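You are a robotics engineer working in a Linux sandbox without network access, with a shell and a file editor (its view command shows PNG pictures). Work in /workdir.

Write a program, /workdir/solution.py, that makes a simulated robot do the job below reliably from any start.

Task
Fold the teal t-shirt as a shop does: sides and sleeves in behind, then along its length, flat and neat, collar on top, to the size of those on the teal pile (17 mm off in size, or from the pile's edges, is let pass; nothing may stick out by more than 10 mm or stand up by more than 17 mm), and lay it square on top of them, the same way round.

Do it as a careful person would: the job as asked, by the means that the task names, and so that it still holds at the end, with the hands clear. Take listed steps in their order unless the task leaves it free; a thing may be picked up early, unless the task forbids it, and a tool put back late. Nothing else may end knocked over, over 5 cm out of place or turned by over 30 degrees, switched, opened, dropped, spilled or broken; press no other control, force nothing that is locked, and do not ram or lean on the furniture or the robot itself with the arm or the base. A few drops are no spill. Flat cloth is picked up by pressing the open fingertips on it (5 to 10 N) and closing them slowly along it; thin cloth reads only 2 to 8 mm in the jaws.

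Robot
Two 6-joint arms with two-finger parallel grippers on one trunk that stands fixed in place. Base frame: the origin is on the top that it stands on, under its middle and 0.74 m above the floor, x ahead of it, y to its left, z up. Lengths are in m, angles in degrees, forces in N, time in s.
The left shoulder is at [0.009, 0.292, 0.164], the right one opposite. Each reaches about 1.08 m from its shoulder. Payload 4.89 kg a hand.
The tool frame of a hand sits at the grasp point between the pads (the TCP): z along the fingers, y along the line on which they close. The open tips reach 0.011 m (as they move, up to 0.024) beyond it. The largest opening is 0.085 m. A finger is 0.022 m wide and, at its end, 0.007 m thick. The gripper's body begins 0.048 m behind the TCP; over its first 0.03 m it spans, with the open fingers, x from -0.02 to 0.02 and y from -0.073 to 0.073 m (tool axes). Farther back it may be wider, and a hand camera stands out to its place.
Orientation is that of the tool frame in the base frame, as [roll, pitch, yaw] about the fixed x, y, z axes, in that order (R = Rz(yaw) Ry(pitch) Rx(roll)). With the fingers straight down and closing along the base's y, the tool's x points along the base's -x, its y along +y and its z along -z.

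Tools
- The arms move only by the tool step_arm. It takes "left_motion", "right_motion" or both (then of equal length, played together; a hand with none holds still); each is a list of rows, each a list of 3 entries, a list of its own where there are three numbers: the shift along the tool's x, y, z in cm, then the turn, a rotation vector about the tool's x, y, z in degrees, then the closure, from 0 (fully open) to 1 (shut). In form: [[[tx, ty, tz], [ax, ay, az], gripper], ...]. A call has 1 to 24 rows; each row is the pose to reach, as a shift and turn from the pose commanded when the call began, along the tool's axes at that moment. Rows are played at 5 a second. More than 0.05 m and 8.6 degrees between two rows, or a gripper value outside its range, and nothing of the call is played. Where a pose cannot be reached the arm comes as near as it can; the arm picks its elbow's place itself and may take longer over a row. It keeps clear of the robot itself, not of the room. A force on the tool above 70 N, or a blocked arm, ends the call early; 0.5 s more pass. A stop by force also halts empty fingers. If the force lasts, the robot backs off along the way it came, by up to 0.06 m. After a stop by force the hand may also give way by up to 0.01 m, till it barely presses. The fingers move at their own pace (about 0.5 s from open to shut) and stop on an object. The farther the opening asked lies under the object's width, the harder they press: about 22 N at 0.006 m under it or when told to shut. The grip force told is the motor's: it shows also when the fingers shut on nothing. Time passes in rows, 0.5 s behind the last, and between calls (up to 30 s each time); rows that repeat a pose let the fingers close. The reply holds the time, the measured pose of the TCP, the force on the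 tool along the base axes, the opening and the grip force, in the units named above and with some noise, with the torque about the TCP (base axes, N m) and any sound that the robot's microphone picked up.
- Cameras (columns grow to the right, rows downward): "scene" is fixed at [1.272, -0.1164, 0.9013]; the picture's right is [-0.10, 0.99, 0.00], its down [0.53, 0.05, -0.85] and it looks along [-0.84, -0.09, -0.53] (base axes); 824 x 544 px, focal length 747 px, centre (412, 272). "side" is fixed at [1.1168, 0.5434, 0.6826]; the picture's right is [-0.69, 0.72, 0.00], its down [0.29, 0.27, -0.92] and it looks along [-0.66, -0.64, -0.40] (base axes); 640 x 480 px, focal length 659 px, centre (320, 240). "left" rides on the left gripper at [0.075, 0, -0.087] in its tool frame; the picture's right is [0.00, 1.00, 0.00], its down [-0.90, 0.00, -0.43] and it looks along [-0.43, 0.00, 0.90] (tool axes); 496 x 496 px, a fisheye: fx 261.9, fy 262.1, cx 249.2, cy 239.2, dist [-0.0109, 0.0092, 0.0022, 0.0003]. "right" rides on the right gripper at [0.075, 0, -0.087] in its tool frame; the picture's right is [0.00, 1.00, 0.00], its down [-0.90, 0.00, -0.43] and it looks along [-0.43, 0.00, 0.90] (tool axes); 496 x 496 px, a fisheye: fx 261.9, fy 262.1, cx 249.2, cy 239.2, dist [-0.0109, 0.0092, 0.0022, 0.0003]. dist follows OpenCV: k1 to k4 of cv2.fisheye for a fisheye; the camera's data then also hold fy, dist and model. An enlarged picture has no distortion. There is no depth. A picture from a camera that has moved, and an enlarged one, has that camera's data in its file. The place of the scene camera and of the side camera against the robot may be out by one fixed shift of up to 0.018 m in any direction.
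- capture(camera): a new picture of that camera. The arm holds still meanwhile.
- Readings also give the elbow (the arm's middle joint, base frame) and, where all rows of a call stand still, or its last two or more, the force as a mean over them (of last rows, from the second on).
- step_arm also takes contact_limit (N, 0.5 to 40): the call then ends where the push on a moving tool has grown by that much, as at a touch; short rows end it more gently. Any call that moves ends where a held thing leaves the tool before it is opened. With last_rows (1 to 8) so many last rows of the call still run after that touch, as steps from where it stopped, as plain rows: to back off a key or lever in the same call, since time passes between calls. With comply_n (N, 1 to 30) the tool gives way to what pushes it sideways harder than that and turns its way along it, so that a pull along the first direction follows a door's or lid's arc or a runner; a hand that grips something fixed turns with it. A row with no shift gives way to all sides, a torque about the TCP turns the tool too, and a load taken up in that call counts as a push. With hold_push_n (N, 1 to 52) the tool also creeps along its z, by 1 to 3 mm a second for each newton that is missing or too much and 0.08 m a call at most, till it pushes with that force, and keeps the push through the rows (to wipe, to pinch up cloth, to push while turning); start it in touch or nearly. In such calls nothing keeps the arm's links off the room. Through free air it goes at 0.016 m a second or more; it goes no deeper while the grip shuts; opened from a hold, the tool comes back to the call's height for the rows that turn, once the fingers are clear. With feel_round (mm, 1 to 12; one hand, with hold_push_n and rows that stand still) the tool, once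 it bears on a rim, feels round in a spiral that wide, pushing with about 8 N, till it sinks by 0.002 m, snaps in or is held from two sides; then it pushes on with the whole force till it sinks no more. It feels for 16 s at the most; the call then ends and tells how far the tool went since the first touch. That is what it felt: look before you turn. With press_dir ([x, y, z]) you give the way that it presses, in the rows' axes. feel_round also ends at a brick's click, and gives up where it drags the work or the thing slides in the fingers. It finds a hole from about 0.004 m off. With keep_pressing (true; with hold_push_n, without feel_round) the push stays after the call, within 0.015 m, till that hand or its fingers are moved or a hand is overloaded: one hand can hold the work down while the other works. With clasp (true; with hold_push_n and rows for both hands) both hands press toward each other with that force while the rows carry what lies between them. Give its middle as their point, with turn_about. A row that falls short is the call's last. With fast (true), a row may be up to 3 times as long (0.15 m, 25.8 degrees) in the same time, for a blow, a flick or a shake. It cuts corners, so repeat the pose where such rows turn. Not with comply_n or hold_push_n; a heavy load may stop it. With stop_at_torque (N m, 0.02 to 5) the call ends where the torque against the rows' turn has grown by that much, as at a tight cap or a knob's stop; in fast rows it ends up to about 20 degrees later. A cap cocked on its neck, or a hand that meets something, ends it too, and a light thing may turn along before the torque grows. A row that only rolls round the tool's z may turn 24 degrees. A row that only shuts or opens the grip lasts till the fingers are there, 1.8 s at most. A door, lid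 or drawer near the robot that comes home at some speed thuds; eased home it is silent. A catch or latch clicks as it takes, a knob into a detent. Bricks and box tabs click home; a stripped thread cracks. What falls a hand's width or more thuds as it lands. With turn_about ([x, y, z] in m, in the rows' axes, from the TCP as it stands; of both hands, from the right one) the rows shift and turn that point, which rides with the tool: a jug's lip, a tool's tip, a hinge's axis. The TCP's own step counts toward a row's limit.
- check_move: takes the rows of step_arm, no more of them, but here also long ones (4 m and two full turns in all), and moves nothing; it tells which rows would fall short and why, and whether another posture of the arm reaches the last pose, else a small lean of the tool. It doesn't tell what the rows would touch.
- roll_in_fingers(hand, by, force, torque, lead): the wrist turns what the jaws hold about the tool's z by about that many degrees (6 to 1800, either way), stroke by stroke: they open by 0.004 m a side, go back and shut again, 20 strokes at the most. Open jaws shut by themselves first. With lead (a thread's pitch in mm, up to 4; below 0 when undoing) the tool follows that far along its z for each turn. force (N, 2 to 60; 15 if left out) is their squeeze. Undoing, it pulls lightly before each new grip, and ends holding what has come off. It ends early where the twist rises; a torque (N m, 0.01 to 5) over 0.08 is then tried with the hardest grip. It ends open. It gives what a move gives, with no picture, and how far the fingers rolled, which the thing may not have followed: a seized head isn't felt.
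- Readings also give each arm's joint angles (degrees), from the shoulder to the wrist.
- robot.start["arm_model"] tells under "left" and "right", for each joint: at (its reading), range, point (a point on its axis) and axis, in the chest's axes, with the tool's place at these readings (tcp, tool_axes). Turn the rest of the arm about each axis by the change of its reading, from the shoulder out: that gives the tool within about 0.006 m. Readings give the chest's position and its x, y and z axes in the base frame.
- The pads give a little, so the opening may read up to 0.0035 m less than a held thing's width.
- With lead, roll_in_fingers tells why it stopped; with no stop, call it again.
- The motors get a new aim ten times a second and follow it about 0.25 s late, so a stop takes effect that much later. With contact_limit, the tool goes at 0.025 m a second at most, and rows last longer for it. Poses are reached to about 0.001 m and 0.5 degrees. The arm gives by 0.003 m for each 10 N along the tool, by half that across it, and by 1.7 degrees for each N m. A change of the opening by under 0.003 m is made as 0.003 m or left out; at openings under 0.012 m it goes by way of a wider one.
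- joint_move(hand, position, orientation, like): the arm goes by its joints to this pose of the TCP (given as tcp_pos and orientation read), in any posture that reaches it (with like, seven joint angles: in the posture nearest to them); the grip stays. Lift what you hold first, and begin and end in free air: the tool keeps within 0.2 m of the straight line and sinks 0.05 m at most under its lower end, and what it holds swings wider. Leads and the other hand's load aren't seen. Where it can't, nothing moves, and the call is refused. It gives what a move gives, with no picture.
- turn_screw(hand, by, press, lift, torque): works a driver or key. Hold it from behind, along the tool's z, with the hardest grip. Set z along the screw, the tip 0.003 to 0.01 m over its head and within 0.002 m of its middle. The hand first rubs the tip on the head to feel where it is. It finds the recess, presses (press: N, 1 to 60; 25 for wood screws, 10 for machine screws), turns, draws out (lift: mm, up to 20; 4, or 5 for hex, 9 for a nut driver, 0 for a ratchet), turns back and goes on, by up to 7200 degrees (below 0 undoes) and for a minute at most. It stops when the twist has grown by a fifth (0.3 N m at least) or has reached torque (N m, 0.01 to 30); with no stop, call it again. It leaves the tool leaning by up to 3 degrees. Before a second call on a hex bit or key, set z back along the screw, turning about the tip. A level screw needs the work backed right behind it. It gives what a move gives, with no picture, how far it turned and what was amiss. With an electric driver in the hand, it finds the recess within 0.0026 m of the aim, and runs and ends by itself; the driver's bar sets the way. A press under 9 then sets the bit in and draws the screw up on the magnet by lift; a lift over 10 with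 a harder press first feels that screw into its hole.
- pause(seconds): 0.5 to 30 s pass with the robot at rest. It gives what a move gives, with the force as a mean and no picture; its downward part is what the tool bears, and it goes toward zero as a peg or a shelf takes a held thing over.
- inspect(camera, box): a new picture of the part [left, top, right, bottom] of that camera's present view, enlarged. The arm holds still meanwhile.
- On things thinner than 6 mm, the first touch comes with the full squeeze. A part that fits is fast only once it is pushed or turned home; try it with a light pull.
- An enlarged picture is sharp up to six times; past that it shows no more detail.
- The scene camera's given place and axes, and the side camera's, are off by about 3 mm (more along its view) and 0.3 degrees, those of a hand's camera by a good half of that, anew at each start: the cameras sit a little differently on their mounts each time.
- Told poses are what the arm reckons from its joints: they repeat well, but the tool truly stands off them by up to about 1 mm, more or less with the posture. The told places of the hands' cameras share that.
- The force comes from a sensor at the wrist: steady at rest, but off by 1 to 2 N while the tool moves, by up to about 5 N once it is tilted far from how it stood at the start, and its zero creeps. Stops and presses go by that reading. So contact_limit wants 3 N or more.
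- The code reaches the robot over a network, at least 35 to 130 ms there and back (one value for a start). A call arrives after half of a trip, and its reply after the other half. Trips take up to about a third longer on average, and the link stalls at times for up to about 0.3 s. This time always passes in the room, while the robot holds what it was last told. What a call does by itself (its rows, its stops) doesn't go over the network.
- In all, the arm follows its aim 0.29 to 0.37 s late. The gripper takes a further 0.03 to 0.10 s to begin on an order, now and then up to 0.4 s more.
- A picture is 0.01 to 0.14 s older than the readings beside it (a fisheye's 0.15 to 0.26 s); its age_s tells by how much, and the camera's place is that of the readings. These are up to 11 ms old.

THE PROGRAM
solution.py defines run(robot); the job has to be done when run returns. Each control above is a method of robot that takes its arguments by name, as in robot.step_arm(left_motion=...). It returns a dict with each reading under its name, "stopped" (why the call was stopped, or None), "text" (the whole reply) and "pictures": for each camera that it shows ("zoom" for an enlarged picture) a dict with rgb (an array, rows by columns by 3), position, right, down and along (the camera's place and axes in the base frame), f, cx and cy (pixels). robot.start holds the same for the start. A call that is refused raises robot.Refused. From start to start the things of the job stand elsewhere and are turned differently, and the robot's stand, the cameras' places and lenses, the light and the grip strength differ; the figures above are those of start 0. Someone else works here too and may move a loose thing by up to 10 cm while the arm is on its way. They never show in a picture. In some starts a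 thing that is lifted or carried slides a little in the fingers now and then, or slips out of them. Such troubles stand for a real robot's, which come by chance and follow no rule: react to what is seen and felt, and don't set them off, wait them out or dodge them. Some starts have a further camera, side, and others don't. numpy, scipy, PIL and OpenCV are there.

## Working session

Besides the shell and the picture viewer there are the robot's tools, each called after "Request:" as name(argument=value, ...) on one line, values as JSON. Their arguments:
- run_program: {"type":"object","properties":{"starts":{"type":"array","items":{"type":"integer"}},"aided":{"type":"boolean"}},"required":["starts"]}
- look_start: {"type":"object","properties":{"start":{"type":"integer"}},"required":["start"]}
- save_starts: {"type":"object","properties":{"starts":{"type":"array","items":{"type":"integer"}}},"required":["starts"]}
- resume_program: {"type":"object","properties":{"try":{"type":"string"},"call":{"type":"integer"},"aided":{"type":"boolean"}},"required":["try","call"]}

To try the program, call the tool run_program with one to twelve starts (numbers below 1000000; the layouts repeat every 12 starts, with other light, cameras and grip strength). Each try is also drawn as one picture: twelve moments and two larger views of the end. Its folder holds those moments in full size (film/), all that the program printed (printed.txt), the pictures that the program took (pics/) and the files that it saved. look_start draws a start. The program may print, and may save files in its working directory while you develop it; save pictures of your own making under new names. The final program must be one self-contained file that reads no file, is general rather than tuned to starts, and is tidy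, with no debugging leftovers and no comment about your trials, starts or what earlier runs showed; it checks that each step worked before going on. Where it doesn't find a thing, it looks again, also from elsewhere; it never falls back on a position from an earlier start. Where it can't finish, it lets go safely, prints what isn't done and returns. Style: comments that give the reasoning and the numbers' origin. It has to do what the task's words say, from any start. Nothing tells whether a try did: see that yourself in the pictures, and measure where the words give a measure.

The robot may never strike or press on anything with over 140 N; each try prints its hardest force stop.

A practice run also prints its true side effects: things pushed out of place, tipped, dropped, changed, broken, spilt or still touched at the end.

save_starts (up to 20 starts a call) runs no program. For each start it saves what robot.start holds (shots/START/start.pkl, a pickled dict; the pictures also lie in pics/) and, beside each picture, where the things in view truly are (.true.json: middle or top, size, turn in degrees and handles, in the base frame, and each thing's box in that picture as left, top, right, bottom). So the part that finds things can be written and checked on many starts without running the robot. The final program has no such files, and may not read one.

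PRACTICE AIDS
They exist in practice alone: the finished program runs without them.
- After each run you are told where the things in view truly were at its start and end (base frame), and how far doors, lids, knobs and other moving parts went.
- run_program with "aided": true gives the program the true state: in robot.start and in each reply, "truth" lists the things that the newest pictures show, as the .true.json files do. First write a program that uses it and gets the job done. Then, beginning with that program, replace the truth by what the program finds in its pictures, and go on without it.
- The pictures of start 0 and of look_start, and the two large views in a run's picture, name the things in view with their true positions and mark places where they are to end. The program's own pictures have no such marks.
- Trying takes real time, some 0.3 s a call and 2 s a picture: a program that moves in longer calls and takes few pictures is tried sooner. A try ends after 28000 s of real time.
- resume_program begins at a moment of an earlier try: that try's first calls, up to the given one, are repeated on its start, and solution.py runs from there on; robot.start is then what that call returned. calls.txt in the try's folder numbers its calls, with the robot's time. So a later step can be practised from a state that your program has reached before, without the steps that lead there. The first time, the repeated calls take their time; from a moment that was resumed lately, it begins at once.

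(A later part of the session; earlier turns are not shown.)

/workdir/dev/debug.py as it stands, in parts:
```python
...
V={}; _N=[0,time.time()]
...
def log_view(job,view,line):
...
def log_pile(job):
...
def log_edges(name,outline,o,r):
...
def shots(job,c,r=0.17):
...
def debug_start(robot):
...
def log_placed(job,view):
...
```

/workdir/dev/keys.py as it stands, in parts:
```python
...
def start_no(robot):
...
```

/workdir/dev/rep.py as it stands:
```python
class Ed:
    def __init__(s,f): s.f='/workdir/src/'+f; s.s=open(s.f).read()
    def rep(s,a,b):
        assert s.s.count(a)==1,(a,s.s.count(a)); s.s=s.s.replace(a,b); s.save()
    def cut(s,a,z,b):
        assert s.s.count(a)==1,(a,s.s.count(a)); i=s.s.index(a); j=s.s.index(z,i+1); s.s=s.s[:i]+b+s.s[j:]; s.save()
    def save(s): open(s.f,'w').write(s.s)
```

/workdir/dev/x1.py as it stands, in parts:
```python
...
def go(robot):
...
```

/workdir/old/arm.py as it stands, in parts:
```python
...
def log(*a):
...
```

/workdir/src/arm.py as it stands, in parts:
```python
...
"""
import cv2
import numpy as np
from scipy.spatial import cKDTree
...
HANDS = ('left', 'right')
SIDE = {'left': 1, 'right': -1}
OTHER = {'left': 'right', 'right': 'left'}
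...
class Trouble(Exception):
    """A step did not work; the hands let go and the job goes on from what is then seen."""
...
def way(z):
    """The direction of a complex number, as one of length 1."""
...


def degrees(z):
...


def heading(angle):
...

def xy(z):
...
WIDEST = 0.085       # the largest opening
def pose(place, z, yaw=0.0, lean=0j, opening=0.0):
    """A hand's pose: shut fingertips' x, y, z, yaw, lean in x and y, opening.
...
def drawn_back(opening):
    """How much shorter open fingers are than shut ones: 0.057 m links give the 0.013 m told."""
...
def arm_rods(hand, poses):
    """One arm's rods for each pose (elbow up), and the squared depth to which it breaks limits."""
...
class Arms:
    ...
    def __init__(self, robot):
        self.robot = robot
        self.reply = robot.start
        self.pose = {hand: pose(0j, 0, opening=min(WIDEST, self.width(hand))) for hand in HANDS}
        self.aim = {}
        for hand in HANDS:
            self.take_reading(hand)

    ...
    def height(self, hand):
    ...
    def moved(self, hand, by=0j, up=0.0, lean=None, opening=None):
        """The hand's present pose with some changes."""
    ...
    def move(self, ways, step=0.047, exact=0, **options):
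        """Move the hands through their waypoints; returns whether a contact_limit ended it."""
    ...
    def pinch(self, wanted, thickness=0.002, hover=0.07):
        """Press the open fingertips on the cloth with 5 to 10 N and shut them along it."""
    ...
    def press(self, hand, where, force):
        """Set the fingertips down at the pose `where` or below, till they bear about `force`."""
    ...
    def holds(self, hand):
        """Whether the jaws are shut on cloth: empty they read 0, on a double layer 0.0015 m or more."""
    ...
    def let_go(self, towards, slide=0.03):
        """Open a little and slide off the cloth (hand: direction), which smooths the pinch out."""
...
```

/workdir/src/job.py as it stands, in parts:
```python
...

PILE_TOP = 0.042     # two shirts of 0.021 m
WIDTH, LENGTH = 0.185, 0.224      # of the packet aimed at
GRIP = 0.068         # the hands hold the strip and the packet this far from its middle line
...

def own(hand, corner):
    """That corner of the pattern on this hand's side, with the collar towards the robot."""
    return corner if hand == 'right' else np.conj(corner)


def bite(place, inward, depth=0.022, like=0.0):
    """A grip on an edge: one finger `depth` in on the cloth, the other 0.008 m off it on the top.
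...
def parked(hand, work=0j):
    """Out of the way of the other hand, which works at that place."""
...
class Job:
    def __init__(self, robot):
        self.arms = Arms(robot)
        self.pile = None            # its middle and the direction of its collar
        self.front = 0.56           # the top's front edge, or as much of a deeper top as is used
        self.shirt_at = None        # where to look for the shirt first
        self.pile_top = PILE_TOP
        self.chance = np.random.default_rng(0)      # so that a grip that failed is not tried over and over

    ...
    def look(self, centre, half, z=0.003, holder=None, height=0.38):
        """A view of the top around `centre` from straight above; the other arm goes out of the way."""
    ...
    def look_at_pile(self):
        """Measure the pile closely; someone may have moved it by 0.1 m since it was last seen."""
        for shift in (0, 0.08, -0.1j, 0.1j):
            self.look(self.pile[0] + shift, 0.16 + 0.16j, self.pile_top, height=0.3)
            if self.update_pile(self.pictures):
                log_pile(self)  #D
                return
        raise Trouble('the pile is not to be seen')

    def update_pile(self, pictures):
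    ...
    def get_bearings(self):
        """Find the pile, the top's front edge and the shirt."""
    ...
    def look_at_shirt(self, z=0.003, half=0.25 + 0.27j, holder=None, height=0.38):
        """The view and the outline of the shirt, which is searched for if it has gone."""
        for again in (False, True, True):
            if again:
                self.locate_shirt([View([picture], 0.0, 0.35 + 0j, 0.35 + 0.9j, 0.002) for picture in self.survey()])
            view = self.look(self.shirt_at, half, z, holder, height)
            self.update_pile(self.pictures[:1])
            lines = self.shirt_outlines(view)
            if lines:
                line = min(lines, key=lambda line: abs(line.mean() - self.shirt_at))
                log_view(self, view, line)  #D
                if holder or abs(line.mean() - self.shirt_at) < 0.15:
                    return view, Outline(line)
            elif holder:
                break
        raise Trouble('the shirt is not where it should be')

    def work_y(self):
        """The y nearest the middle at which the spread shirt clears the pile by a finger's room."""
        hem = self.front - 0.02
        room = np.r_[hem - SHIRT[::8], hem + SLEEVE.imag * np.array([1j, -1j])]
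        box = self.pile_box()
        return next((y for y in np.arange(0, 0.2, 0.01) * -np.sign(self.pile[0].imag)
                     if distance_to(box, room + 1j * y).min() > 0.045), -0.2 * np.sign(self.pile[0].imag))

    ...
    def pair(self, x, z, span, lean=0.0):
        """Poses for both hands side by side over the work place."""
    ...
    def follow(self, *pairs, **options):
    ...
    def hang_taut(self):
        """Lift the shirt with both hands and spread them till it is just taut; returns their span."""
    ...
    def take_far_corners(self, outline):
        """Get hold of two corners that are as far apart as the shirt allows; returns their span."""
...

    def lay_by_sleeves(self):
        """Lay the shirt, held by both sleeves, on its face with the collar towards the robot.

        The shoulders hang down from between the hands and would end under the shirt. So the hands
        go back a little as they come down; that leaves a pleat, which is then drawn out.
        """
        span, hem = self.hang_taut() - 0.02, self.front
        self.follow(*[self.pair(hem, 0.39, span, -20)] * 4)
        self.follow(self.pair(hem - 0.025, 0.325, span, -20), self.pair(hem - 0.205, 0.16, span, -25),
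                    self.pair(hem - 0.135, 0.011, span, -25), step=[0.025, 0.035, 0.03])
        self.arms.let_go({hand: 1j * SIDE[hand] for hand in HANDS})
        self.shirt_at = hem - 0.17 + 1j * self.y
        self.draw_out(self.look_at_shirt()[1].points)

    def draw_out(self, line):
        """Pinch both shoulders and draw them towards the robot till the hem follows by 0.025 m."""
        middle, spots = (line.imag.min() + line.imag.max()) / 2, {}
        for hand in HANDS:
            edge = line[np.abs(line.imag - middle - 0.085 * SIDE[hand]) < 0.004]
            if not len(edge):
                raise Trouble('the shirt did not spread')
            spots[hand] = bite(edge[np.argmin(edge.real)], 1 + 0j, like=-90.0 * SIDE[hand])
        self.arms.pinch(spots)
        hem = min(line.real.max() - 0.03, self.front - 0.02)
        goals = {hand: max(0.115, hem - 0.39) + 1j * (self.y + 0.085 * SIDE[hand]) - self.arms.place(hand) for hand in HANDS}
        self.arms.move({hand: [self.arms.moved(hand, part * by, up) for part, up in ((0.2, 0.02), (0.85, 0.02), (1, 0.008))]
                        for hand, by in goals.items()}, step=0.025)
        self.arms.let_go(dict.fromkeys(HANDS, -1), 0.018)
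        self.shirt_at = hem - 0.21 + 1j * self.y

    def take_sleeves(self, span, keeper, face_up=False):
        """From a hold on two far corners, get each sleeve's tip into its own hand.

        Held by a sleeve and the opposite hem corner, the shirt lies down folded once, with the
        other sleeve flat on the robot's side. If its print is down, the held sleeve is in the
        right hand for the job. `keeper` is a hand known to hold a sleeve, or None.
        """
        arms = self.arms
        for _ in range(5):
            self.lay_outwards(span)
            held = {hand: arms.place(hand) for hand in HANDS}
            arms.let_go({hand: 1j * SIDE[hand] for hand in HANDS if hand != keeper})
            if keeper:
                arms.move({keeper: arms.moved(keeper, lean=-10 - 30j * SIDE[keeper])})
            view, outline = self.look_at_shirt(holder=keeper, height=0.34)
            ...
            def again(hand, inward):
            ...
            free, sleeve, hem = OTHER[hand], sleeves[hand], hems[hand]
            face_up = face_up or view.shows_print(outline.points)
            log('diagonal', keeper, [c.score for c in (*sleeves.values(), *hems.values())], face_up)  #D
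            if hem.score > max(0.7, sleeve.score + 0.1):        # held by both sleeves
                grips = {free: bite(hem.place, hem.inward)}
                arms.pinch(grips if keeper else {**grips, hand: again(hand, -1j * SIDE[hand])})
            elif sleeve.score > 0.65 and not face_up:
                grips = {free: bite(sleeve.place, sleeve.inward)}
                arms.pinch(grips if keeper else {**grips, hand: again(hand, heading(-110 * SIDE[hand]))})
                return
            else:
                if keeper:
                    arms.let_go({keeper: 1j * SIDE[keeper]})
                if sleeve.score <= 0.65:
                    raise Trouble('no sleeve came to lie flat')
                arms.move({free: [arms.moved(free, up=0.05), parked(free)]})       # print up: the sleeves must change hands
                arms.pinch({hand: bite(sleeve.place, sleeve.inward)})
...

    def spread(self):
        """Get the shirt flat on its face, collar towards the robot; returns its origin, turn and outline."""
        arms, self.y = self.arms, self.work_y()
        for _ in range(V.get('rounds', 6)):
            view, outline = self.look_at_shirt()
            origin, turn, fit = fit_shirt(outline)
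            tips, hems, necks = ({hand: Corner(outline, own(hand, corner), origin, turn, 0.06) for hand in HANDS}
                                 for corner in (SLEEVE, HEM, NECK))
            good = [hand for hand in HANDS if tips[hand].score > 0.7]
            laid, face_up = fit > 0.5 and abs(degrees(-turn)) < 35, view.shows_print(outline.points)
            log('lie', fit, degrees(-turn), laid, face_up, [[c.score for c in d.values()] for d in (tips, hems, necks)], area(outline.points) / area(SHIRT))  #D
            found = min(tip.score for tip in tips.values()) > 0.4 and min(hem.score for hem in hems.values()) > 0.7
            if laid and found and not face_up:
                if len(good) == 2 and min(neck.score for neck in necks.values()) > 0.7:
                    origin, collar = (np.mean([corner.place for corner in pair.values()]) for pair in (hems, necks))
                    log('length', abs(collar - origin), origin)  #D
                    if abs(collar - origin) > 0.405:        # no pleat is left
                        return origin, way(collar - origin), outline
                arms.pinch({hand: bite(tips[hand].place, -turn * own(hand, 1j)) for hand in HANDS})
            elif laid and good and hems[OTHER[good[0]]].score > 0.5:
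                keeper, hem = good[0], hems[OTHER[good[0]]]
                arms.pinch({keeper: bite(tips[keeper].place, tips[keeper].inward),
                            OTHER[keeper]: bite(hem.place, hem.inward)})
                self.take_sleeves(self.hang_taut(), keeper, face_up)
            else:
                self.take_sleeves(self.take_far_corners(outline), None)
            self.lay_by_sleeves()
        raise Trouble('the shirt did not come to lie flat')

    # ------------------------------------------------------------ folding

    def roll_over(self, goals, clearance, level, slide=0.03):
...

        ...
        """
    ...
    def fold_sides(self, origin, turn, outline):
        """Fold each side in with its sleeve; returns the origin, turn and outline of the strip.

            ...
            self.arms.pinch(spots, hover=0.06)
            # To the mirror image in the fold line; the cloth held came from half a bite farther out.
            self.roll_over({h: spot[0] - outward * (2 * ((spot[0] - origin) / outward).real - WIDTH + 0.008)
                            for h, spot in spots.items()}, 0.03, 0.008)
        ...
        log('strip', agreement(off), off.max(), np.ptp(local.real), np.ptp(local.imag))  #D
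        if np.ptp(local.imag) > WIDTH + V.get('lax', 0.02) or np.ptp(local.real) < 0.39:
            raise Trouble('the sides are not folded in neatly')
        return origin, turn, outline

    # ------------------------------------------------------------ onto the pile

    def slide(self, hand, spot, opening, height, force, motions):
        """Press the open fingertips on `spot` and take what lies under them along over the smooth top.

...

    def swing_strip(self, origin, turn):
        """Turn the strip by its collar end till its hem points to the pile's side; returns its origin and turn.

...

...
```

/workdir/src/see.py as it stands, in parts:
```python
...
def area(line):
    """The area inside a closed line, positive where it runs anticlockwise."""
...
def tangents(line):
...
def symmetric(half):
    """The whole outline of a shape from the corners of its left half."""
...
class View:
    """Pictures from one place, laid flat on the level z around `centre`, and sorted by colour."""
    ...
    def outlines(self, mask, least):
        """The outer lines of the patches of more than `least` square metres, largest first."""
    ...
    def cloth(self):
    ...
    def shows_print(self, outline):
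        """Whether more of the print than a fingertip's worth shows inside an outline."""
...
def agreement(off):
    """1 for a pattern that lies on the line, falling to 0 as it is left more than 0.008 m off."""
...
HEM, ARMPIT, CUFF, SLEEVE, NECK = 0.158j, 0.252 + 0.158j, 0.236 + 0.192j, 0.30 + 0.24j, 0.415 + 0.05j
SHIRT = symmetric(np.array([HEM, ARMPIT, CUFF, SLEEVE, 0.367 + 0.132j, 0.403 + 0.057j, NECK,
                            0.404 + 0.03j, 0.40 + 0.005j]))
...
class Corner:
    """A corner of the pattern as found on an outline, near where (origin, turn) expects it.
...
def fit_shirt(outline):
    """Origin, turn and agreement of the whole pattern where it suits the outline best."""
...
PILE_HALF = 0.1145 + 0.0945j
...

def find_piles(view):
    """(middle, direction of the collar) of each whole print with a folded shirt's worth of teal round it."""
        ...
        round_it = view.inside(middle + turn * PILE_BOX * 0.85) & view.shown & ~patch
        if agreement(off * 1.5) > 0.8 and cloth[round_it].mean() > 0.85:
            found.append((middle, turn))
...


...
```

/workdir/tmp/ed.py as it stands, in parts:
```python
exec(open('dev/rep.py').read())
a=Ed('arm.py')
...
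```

View /workdir/tmp/a.png

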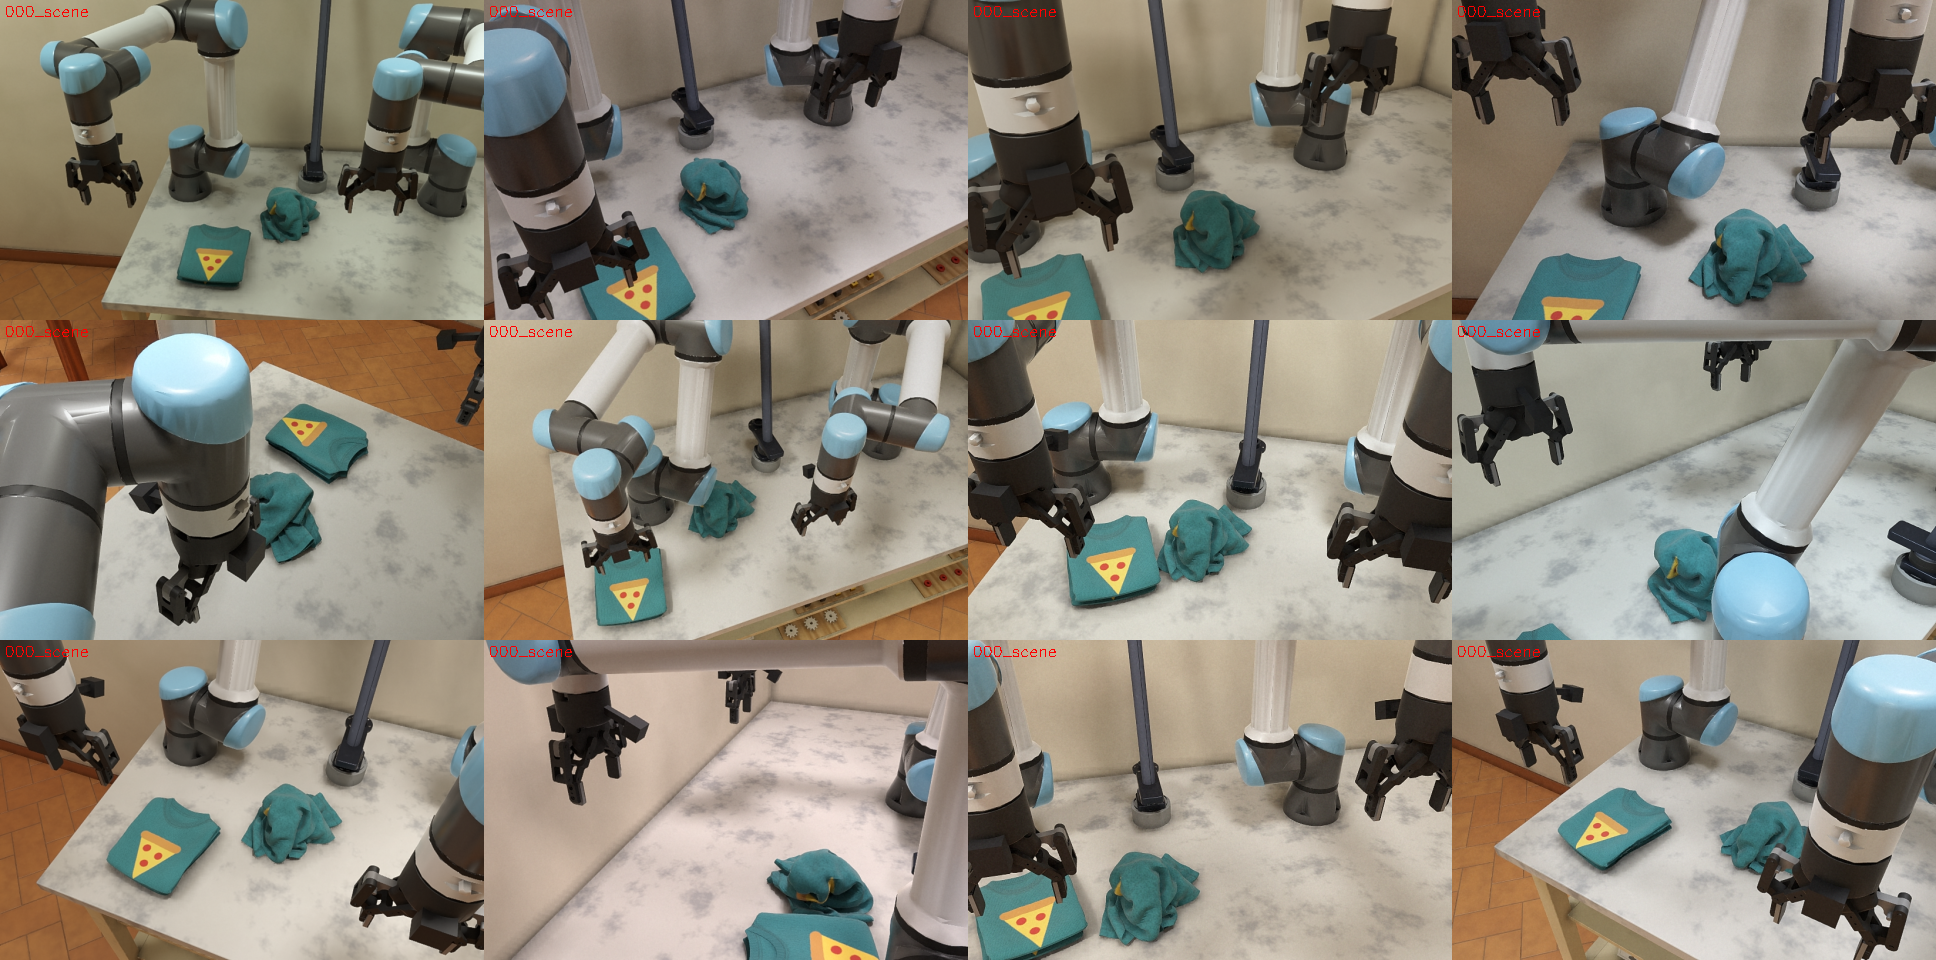

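```bash
cd /workdir && mkdir -p old/src_031 && cp src/*.py old/src_031/ && python3 - <<'EOF'
exec(open('dev/rep.py').read())
j=Ed('job.py')
j.cut("WIDTH, LENGTH = 0.185, 0.224","def own(hand, corner):",'''WIDTH = 0.178        # of the strip; the last fold and the patting add about 0.008 m
GRIP = 0.068         # the hands hold the strip's ends this far from its middle line
SHOULDERS = 0.115    # the spread shirt's shoulders lie at this x, as near the mast as the hands can work
STRIP = symmetric(np.array([0.5j * WIDTH, 0.387 + 0.5j * WIDTH, 0.403 + 0.057j, NECK, 0.404 + 0.03j, 0.40 + 0.005j]))


''')
j.cut("        self.pile_top = PILE_TOP\n","        self.chance",'''        self.home = None            # where the pile belongs, while it is slid away from there
        self.covered = False        # whether any of the shirt was laid on the pile
        self.print_on_pile = None   # once the shirt lies there folded: its print in the pile's frame
''')
j.s=j.s.replace('self.pile_top','PILE_TOP'); j.save()
j.rep("        hem = self.front - 0.02\n        room","        hem = SHOULDERS + 0.41\n        room")
j.cut("    def lay_by_sleeves(self):","    def take_sleeves(",'''    def lay_by_sleeves(self):
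        """Lay the shirt, held by both sleeves, on its face with the collar towards the robot.

        The shoulders hang down from between the hands and would end under the shirt. So the body is
        first drawn straight till they all but touch the top; then the hands go back 0.07 m as they
        come down. That lays the shoulders out in front of a pleat, which is then drawn out.
        """
        span = self.hang_taut() - 0.02
        self.follow(*[self.pair(0.595, 0.39, span)] * 4)
        self.follow(*[self.pair(x, z, span, lean) for x, z, lean in V['zlay']], step=[0.025, 0.035, 0.025, 0.03])
        self.arms.let_go({hand: 1j * SIDE[hand] for hand in HANDS})
        self.shirt_at = 0.4 + 1j * self.y
        self.draw_out(self.look_at_shirt()[1].points)

    def draw_out(self, line):
        """Pinch both shoulders and draw them towards the robot; the hem follows by about 0.04 m."""
        middle, spots = (line.imag.min() + line.imag.max()) / 2, {}
        for hand in HANDS:
            edge = line[np.abs(line.imag - middle - 0.08 * SIDE[hand]) < 0.004]
            if not len(edge):
                raise Trouble('the shirt did not spread')
            spots[hand] = bite(edge[np.argmin(edge.real)], 1 + 0j, 0.02, -90.0 * SIDE[hand])
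        self.arms.pinch(spots)
        goals = {hand: SHOULDERS + 1j * (self.y + 0.08 * SIDE[hand]) - self.arms.place(hand) for hand in HANDS}
        self.arms.move({hand: [self.arms.moved(hand, part * by, up) for part, up in ((0.2, 0.02), (0.85, 0.02), (1, 0.008))]
                        for hand, by in goals.items()}, step=0.025)
        self.arms.let_go(dict.fromkeys(HANDS, -1), 0.018)
        self.shirt_at = SHOULDERS + 0.18 + 1j * self.y

''')
j.rep('''right hand for the job. `keeper` is a hand known to hold a sleeve, or None.
''','''right hand for the job. `keeper` is a hand known to hold a sleeve, or None. Returns the hand
        that took the flat sleeve.
''')
j.rep('''heading(-110 * SIDE[hand]))})
                return
''','''heading(-110 * SIDE[hand]))})
                return free
''')
j.cut("    def spread(self):","    # ------------------------------------------------------------ folding",'''    def spread(self):
        """Get the shirt flat on its face, collar towards the robot; returns its origin, turn and outline.

        A sleeve first caught in the heap is often twisted in the jaws, and stays so when it is pinched
        again. So each further round keeps the sleeve that was last taken flat and lets the other fall.
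        """
        arms, self.y, taken_flat = self.arms, self.work_y(), None
        for _ in range(V.get('rounds', 6)):
            view, outline = self.look_at_shirt()
            origin, turn, fit = fit_shirt(outline)
            tips, hems, necks = ({hand: Corner(outline, own(hand, corner), origin, turn, 0.06) for hand in HANDS}
                                 for corner in (SLEEVE, HEM, NECK))
            laid, face_up = fit > 0.5 and abs(degrees(-turn)) < 35, view.shows_print(outline.points)
            log('lie', fit, degrees(-turn), laid, face_up, [[c.score for c in d.values()] for d in (tips, hems, necks)], area(outline.points) / area(SHIRT))  #D
            if laid and not face_up and all(corner.score > 0.7 for pair in (tips, hems, necks) for corner in pair.values()):
                origin, collar = (np.mean([corner.place for corner in pair.values()]) for pair in (hems, necks))
                log('length', abs(collar - origin), origin)  #D
                if abs(collar - origin) > 0.405:        # no pleat is left
                    return origin, way(collar - origin), outline
            keepers = [hand for hand in HANDS if tips[hand].score > 0.7 and hems[OTHER[hand]].score > 0.5]
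            if laid and keepers:
                keeper = taken_flat if taken_flat in keepers else keepers[0]
                arms.pinch({hand: bite(corner.place, corner.inward)
                            for hand, corner in ((keeper, tips[keeper]), (OTHER[keeper], hems[OTHER[keeper]]))})
                taken_flat = self.take_sleeves(self.hang_taut(), keeper, face_up)
            else:
                taken_flat = self.take_sleeves(self.take_far_corners(outline), None)
            self.lay_by_sleeves()
        raise Trouble('the shirt did not come to lie flat')

''')
j.rep("        for hand in HANDS:\n            outward = turn * own(hand, 1j)","        for hand, farther in zip(HANDS, V.get('farther', (0.004, 0.02))):\n            outward = turn * own(hand, 1j)")
j.rep("            # To the mirror image in the fold line; the cloth held came from half a bite farther out.\n",
"            # To the mirror image in the fold line, and a little farther: the cloth held came from\n            # farther out, and the second flap drags the narrower shirt along.\n")
j.rep("- WIDTH + 0.008)","- WIDTH + farther)")
j.rep("if np.ptp(local.imag) > WIDTH + V.get('lax', 0.02) or np.ptp(local.real) < 0.39:","if not 0.168 < np.ptp(local.imag) < V.get('widest', 0.196) or np.ptp(local.real) < 0.4:")
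j.rep("        return origin, turn, outline\n\n    # ------------------------------------------------------------ onto","        return origin, turn\n\n    # ------------------------------------------------------------ onto")
j.rep("returns the origin, turn and outline of the strip.","returns the origin and turn of the strip.")
i=j.s.index("    def swing_strip(")
j.s=j.s[:i]+'''    def swing_strip(self, origin, turn, side):
        """Turn the strip by its collar end till its hem points to that side; returns its origin and turn.

        Drawn sideways at one end it swings about a point 0.12 m from the other and hardly bends.
        It ends with its hem near the middle, where both hands can work one behind the other.
        """
        pivot, angle = origin + 0.12 * turn, degrees(-1j * side / turn)
        arc = [(pivot + 0.265 * turn * heading(a), a) for a in np.linspace(0, angle, 7)[1:]]
        end = pivot.real - 0.02 - 1j * side * max(0.435, abs(arc[-1][0].imag) + 0.03)
        self.slide(['left' if side < 0 else 'right'], origin + 0.385 * turn, 0.04, 0.008, 4, arc + [(end, angle)])
        return end + 0.385j * side, -1j * side

    def slide_pile(self, middle, turn):
        """Slide and turn the pile to there, looking after each go.

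        It turns only from x = 0.35 m outwards, where its corners clear the arms' bases, and a
        twentieth less than the fingers do.
        """
        for _ in range(4):
            start, angle = self.pile[0], degrees(turn / self.pile[1])
            if abs(start - middle) < 0.015 and abs(angle) < 6:
                return
            first, last = (complex(max(0.35, place.real), place.imag) if abs(start - middle) > 0.1 else place
                           for place in (start, middle))
            motions = [(first + part * (last - first), part * angle * 1.05) for part in np.arange(7) / 6]
            self.slide(sorted(HANDS, key=lambda hand: -SIDE[hand] * (start + middle).imag), start, WIDEST,
                       PILE_TOP + (0.02 if self.covered else 0.006), 5, motions + [(middle, angle * 1.05)])
            self.pile = (middle, turn)
            self.look_at_pile()
        raise Trouble('the pile does not slide as it should')

    def look_at_strip(self, origin, turn):
        """The strip's origin, turn and outline, fitted anew from about there."""
        self.shirt_at = origin + 0.21 * turn
        _, outline = self.look_at_shirt()
        origin, turn, off = outline.fit(STRIP, tangents(STRIP), outline.points.mean() - turn * STRIP.mean(), turn,
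                                        (0.06, 0.04, 0.03, 0.02, 0.012, 0.012))
        log_edges('strip', outline, origin, turn); log('fit', agreement(off), agreement(off / 2), off.max())  #D
        if agreement(off / 2) < 0.8:
            raise Trouble('the strip has come apart')
        return origin, turn, outline

    def across(self, direction):
        """For each hand the way to its side of the strip: the one on the pile's side works nearer the robot."""
        outward = 1j * direction * np.sign((1j * direction).real)
        return {hand: -outward * SIDE[hand] * np.sign(self.pile[1].imag) for hand in HANDS}

    def take_end(self, outline, origin, outward):
        """Pinch that end of the strip which points `outward` with both hands."""
        local, spots = (outline.points - origin) / outward, {}
        for hand, across in self.across(outward).items():
            edge = local.real[np.abs(local.imag - GRIP * (across / outward).imag) < 0.004]
            if not len(edge):
                raise Trouble('the strip has come apart')
            spots[hand] = bite(origin + edge.max() * outward + GRIP * across, -outward, 0.023,
                               -180.0 * SIDE[hand] * (across.real > 0))      # the cameras point away from each other
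        self.arms.pinch(spots, 0.004)

    def over_pile(self, path, **options):
        """Move both hands through (distance from the pile's fold end, height above the pile, lean back)."""
        middle, turn = self.pile
        self.arms.move({hand: [pose(middle + turn * (ahead - PILE_HALF.real) + (GRIP + V.get('apart', 0.002)) * across, PILE_TOP + up,
                                    self.arms.pose[hand][3], -lean * turn) for ahead, up, lean in path]
                        for hand, across in self.across(turn).items()}, **options)

    def lay_hem_on_pile(self, origin, turn, outline):
        """Lay the strip's hem half on the pile; lifted first, it does not drag the pile along."""
        if abs((origin - self.pile[0]) / self.pile[1] + PILE_HALF.real + 0.05) > 0.04:
            raise Trouble('the shirt and the pile are out of line')
        self.take_end(outline, origin, -turn)
        self.covered = True
        self.over_pile([(-0.03, 0.04, 0), (0.02, 0.14, 0), (0.05, 0.175, 0)], step=0.025)
        self.over_pile([(V.get('hem', 0.18), 0.008, 0)], step=0.02)
        self.arms.let_go(dict.fromkeys(HANDS, self.pile[1]), 0.018)

    def fold_collar_over(self):
        """Bring the collar half, which still lies on the top, over onto the hem half."""
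        middle, turn = self.pile
        self.shirt_at = middle - 0.2 * turn
        _, outline = self.look_at_shirt()
        log_pile(self)  #D
        top, beyond = STRIP.real > 0.3, ((middle - outline.points) / turn).real.max()
        origin, along, off = outline.fit(STRIP[top], tangents(STRIP)[top], middle - turn * (beyond - NECK.real), -turn)
        log_edges('foot', outline, origin, along); log('beyond', beyond - PILE_HALF.real, agreement(off / 2), (origin + 0.3 * along - middle) / turn, degrees(-along / turn))  #D
        # What is left beyond the pile has to reach its far end, with 0.01 m for the bend.
        if (abs(beyond - 3 * PILE_HALF.real - 0.01) > 0.025 or agreement(off / 2) < 0.7
                or abs(((origin + 0.3 * along - middle) / turn).imag) > 0.025):
            raise Trouble('the hem half does not lie right on the pile')
        self.take_end(outline, origin, along)
        self.over_pile([(-0.2, 0.0, -10), (-0.14, 0.045, -10)], step=0.025)
        # Over in one swing: a low way scrapes the sleeves back, and on a slow high one they fall open.
        self.over_pile(V['flip'], step=0.148, fast=True)
        self.over_pile([(V.get('end', 0.215), 0.018, 30)], step=0.02)
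        self.arms.let_go(dict.fromkeys(HANDS, turn), 0.018)

    def look_at_packet(self):
        """The print's place and turn and the outline of the folded shirt on the pile, or None."""
        for shift in (0, 0.08, -0.1j, 0.1j):
            self.look(self.pile[0] + shift, 0.16 + 0.16j, PILE_TOP, height=0.3)
            prints = find_piles(View(self.pictures, PILE_TOP + 0.024, self.pile[0], 0.24 + 0.24j), 0.6)
            view = View(self.pictures, PILE_TOP + 0.016, self.pile[0], 0.24 + 0.24j)
            log_view(self, view, view.outlines(view.cloth(), 0.01)[0]); log_placed(self, view)  #D
            if prints:
                return (*prints[0], view.outlines(view.cloth(), 0.01)[0])
        self.print_on_pile = None
        raise Trouble('the shirt does not lie face up on the pile')

    def check_packet(self):
        """See that the shirt lies square on the pile; from then on its print tells where the pile is."""
        place, along, line = self.look_at_packet()
        if self.print_on_pile:
            turn = along / self.print_on_pile[1]
            self.pile = (place - turn * self.print_on_pile[0], turn)
        middle, turn = self.pile
        place, along, line = (place - middle) / turn, along / turn, xy((line - middle) / turn)
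        over, larger = np.abs(line).max(0) - xy(PILE_HALF), np.ptp(line, axis=0) - 2 * xy(PILE_HALF)
        log('packet', place, degrees(along), 'over', over, 'larger', larger); log_pile(self)  #D
        self.print_on_pile = None
        if max(*over, *larger) > V.get('limit', 0.014) or abs(place - 0.012) > 0.02 or abs(degrees(along)) > 10:
            raise Trouble('the shirt does not lie square on the pile')
        self.print_on_pile = (place, along)

    def pat(self):
        """Pat the shirt flat with both open fingertips, down to 0.012 m above the pile: that takes about 3 N."""
        middle, turn = self.pile
        hand = 'left' if middle.imag > 0 else 'right'
        yaw = (degrees(turn) + 90 + 20 * SIDE[hand]) % 180 - 90 - 20 * SIDE[hand]
        taps = [pose(middle + turn * complex(x, y), PILE_TOP + up - drawn_back(WIDEST), yaw, opening=WIDEST)
                for x in (-0.085, -0.03, 0.025, 0.075) for y in (0.03, -0.03)
                for up in (0.055, 0.012, 0.012, 0.012, 0.055, 0.055)]       # repeated, as the arm cuts corners
        self.arms.move({OTHER[hand]: parked(OTHER[hand])})
        self.arms.move({hand: [taps[0] + pose(0j, 0.03)] + taps + [taps[-1] + pose(0j, 0.05)]})

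    def fold_onto_pile(self, origin, turn):
        """Fold the strip along its length onto the pile, which is slid up to its hem for that."""
        self.look_at_pile()
        origin, turn, _ = self.look_at_strip(*self.swing_strip(origin, turn, np.sign(self.pile[0].imag)))
        self.look_at_pile()
        self.home = self.pile
        self.slide_pile(origin - turn * (PILE_HALF.real + 0.05), -turn)
        self.lay_hem_on_pile(*self.look_at_strip(origin, turn))
        self.fold_collar_over()
        self.check_packet()

    def return_pile(self):
        if self.home:
            self.slide_pile(*self.home)
            self.home = None

    # ------------------------------------------------------------ when a step has gone wrong

    def put_down(self):
        """Empty both hands; a shirt that hangs from one is lowered beside the pile first."""
        arms = self.arms
        holder = next((hand for hand in HANDS if arms.holds(hand) and arms.height(hand) > 0.04), None)
        arms.move({hand: [arms.moved(hand, opening=0.04), arms.moved(hand, up=max(0, 0.16 - arms.height(hand)), opening=0.04)]
                   for hand in HANDS if hand != holder})
        if holder:
            place = 0.33 - 1j * np.sign(self.pile[0].imag) * max(0, 0.35 - abs(self.pile[0].imag))
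            arms.move({OTHER[holder]: parked(OTHER[holder], place)})
            arms.move({holder: [arms.moved(holder, up=max(0, 0.35 - arms.height(holder))), *[pose(place, 0.5)] * 3,
                                pose(place, 0.08), pose(place, 0.08, opening=0.04), pose(place, 0.2, opening=0.04)]})
            self.shirt_at = place

    def clear_pile(self):
        """Lift the shirt off the pile if it lies there, and put the pile back where it belongs."""
        for shift in (0, -0.06, 0.06j, -0.06j):
            if not self.covered:
                self.look(self.pile[0], 0.16 + 0.16j, PILE_TOP, height=0.3)
                if self.update_pile(self.pictures):
                    break
            middle, turn = self.pile
            hand = 'left' if middle.imag > 0 else 'right'
            self.arms.move({OTHER[hand]: parked(OTHER[hand])})
            try:
                self.arms.pinch({hand: (middle + turn * (shift + 0.02), turn, 0.05, 0.0, 40, PILE_TOP)}, 0.012, 0.09)
                self.arms.move({hand: self.arms.moved(hand, up=0.05)})
            except Trouble as trouble:
                log('TROUBLE in clear_pile', trouble)  #D
            self.put_down()
            self.covered = False
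        self.look_at_pile()
        self.return_pile()

    def run(self):
        """Returns what is not done, or None."""
        problem = None
        for _ in range(V.get('tries', 6)):
            try:
                if problem:
                    self.put_down()
                if self.shirt_at is None:
                    self.get_bearings()
                if not self.print_on_pile:
                    if problem:
                        self.clear_pile()
                    self.fold_onto_pile(*self.fold_sides(*self.spread()))
                self.return_pile()
                self.pat()
                self.check_packet()
                shots(self, (*xy(self.pile[0]), 0.05))  #D
                return None
            except Trouble as trouble:
                problem = trouble
                log('TROUBLE', trouble)  #D
                if self.covered: shots(self, (*xy(self.pile[0]), 0.05), 0.22)  #D
                if self.arms.reply['clock'] > V['until']: break  #D
        return problem


def run(robot):
    debug_start(robot)  #D
    job = Job(robot)
    problem = job.run()
    log('END', problem, job.arms.reply['clock'])  #D
    if problem:
        print(f'The shirt is not folded and laid on the pile: {problem}.')
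'''
j.save()
j.cut("    def slide(self, hand, spot","    def swing_strip(",'''    def slide(self, hands, spot, opening, height, force, motions):
        """Press the open fingertips on `spot` and take what lies under them along over the smooth top.

        `motions` lists (place, angle) for that spot to pass through. The first of `hands` that can does it.
        """
        arms, turned = self.arms, motions[-1][1]
        for hand, tilt, yaw in product(hands, (0, -12, 12, -24, 24), (-20, -45, 0, -70, 20, 45, -110)):
            yaw, dip = SIDE[hand] * yaw - turned / 2, 0.011 * abs(np.sin(np.radians(tilt)))
            track = np.array([pose(place, height + dip, yaw + angle, tilt * heading(yaw + angle), opening)
                              for place, angle in ((spot, 0), *motions)])
            if arm_rods(hand, np.r_[track, track + pose(0j, 0.07)])[1].max() < 1e-6:
                break
        else:
            raise Trouble('the arms have no room to slide it')
        arms.move({OTHER[hand]: parked(OTHER[hand], motions[-1][0])})
        arms.press(hand, track[0], force)
        arms.move({hand: track[1:] + pose(0j, arms.height(hand) - track[0][2])}, step=0.03, exact=len(motions))
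        arms.move({hand: arms.moved(hand, up=0.08)})

''')
j.rep('''        """Measure the pile closely; someone may have moved it by 0.1 m since it was last seen."""
''','''        """Measure the pile closely; someone may have moved it by 0.1 m since it was last seen."""
        if self.print_on_pile:
            return self.check_packet()
''')
j.rep("            self.update_pile(self.pictures[:1])\n","            if not self.home:\n                self.update_pile(self.pictures[:1])\n")
a=Ed('arm.py')
a.rep("import cv2\n","from itertools import product\n\nimport cv2\n")
s=Ed('see.py')
s.rep("def find_piles(view):","def find_piles(view, likeness=0.8):")
s.rep("agreement(off * 1.5) > 0.8 and","agreement(off * 1.5) > likeness and")
EOF
cat > dev/var.py <<'EOF'
def variants(robot):
    try: n=start_no(robot)
    except Exception: n=0
    return dict(n=n,tries=4,rounds=4,until=260,scoop=1,widest=0.21,limit=0.03,
      zlay=[(0.57,0.325,-10),(0.335,0.165,-25),(0.365,0.125,-25),(0.405,0.011,-25)],
      flip=[(-0.05,0.145,0),(0.085,0.16,15),(0.19,0.07,30),(0.205,0.035,30),(0.205,0.035,30)])
EOF
cat dev/dry.py
```

```text
"""dry run of solution.py on a kinematic robot with drawn pictures (only to catch slips in the code)"""
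import sys,os,time
os.makedirs('/workdir/tmp/dry',exist_ok=True); os.chdir('/workdir/tmp/dry')
exec(open('/workdir/solution.py').read()); exec(open('/workdir/dev/fake.py').read())
P=[(0.38,-0.281,90),(0.381,-0.301,95),(0.304,-0.369,90),(0.363,-0.465,88),(0.252,0.621,-94),(0.315,-0.534,83),(0.277,-0.248,119),(0.264,0.654,-84),(0.377,-0.329,82),(0.214,0.226,-74),(0.284,-0.27,107),(0.38,-0.338,80)]
W={}
class Drawn(Fake):
    def step_arm(s,**k):
        R=Fake.step_arm(s,**k); span=R['left_tcp_pos'][1]-R['right_tcp_pos'][1]
        R['right_contact_force']=[0,max(0,span-0.465)*270,7. if R['right_tcp_pos'][2]<0.029+(W.get('zz',0)) else 0]
        R['left_contact_force']=[0,0,7. if R['left_tcp_pos'][2]<0.029+W.get('zz',0) else 0]
        for h in HANDS:
            if k.get(h+'_motion'): s.state[h+'_gripper_width']=R[h+'_gripper_width']=max(0.003,WIDEST*(1-k[h+'_motion'][-1][2]))
        return R
    def capture(s,camera):
        h=camera if camera in HANDS else 'left'
        R=Rot.from_euler('xyz',s.state[h+'_orientation'],degrees=True)
        p=dict(position=np.array(s.state[h+'_tcp_pos'])+R.apply([0.075,0,-0.087]),right=np.array([0,1.,0]),down=np.array([1.,0,0]),along=np.array([0,0,-1.]),f=330.,cx=400,cy=400)
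        p['rgb']=im=np.full((800,800,3),170,np.uint8)
        def draw(poly,z,col):
            u,v,_=project(p,poly,z); cv2.fillPoly(im,[np.round(np.c_[u.ravel(),v.ravel()]*16).astype(np.int32)],col,shift=4)
        m,r=W['pile']; z=W['top']-0.003
        draw(m+r*PILE_BOX,z,(66,120,126)); draw(m+r*PIZZA,z,(200,150,80)); draw(m+r*PIZZA[PIZZA.real<-0.022],z,(220,200,90))
        if W['shirt'] is not None: draw(W['shirt'],0.003,(66,120,126))
        return dict(pictures={camera:p})
def after(name,f):
    g=getattr(Job,name)
    def h(self,*a,**k):
        r=g(self,*a,**k); f(self,*a); return r
    setattr(Job,name,h)
_look=Job.look_at_shirt
def look2(self,*a,**k):
    if k.get('half')==0.17+0.2j:
        hp=self.arms.place(k['holder']); W['shirt']=hp+way(self.shirt_at-hp)*np.array([0.1+0.05j,0.3+0.06j,0.4,0.3-0.06j,0.1-0.05j])
    return _look(self,*a,**k)
Job.look_at_shirt=look2
def diag(self,span):
    l,r=(self.arms.place(h) for h in HANDS); t=way((r-l)/(HEM-np.conj(SLEEVE))); S=(l+r-t*(HEM+np.conj(SLEEVE)))/2+t*SHIRT; W['shirt']=S[S.real<l.real]
after('lay_outwards',diag)
def flat(self,*a): W['o']=self.front-0.02+1j*self.y; W['shirt']=W['o']-SHIRT; W['k']=0
after('draw_out',flat)
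_lbs=Job.lay_by_sleeves
def lbs(self):
    W['shirt']=self.front+1j*self.work_y()-(np.minimum(SHIRT.real,np.maximum(0.16,SHIRT.real-0.13))+1j*SHIRT.imag); _lbs(self)
Job.lay_by_sleeves=lbs
after('get_bearings',lambda s:setattr(s,'front',0.51 if n in(5,6) else 0.56))
def roll(self,*a):
    W['k']+=1; S=SHIRT
    if W['k']==1: W['shirt']=W['o']-(S.real+1j*np.maximum(S.imag,-WIDTH/2))
    if W['k']==2: W['shirt']=W['o']-STRIP
    if W['k']==3: W['shirt']=W['o']-0.15-PACKET
after('roll_over',roll)
def slid(self,start,shifts,angle,height,force):
    if height>0.03: W['pile']=(W['pile'][0]+shifts[-1]/1.05,W['pile'][1]*heading(angle))
    else: W['shirt']=start+shifts[-1]+(W['shirt']-start)*heading(angle)
    W["zz"]=0.025 if height<0.03 or W["zz"] else 0
after('slide',slid)
def carried(self,*a): W['shirt']=None
after('carry',carried)
_push=Job.push_pile_to
def push(self,g):
    W['top']=0.063; lp=Job.look_at_pile
    def lp2(s): W['pile']=s.pile; lp(s)
    Job.look_at_pile=lp2; _push(self,g); Job.look_at_pile=lp
Job.push_pile_to=push
for n in map(int,sys.argv[1:]):
    x,y,a=P[n]; W.update(pile=(complex(x,y),heading(a+90)),top=0.042,zz=0,shirt=0.3-0.02j*np.sign(y)*3+np.array([0.1,0.07j,-0.08+0.05j,-0.08-0.05j,-0.07j]))
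    open('log.txt','w').close(); t=time.process_time(); R=Drawn(n); run(R)
    print('==',n,'sim',round(R.state['clock']),'cpu',round(time.process_time()-t,1)); os.system("grep -v '^  step' log.txt | grep -v '^view' | cut -c1-220"+(" | grep -A30 -E 'STRAIN|TROUBLE|Trace' | grep -vE '^(EDGES|lie|taut|pinched|pile|diagonal|strip)'" if len(sys.argv)>2 else ''))
```

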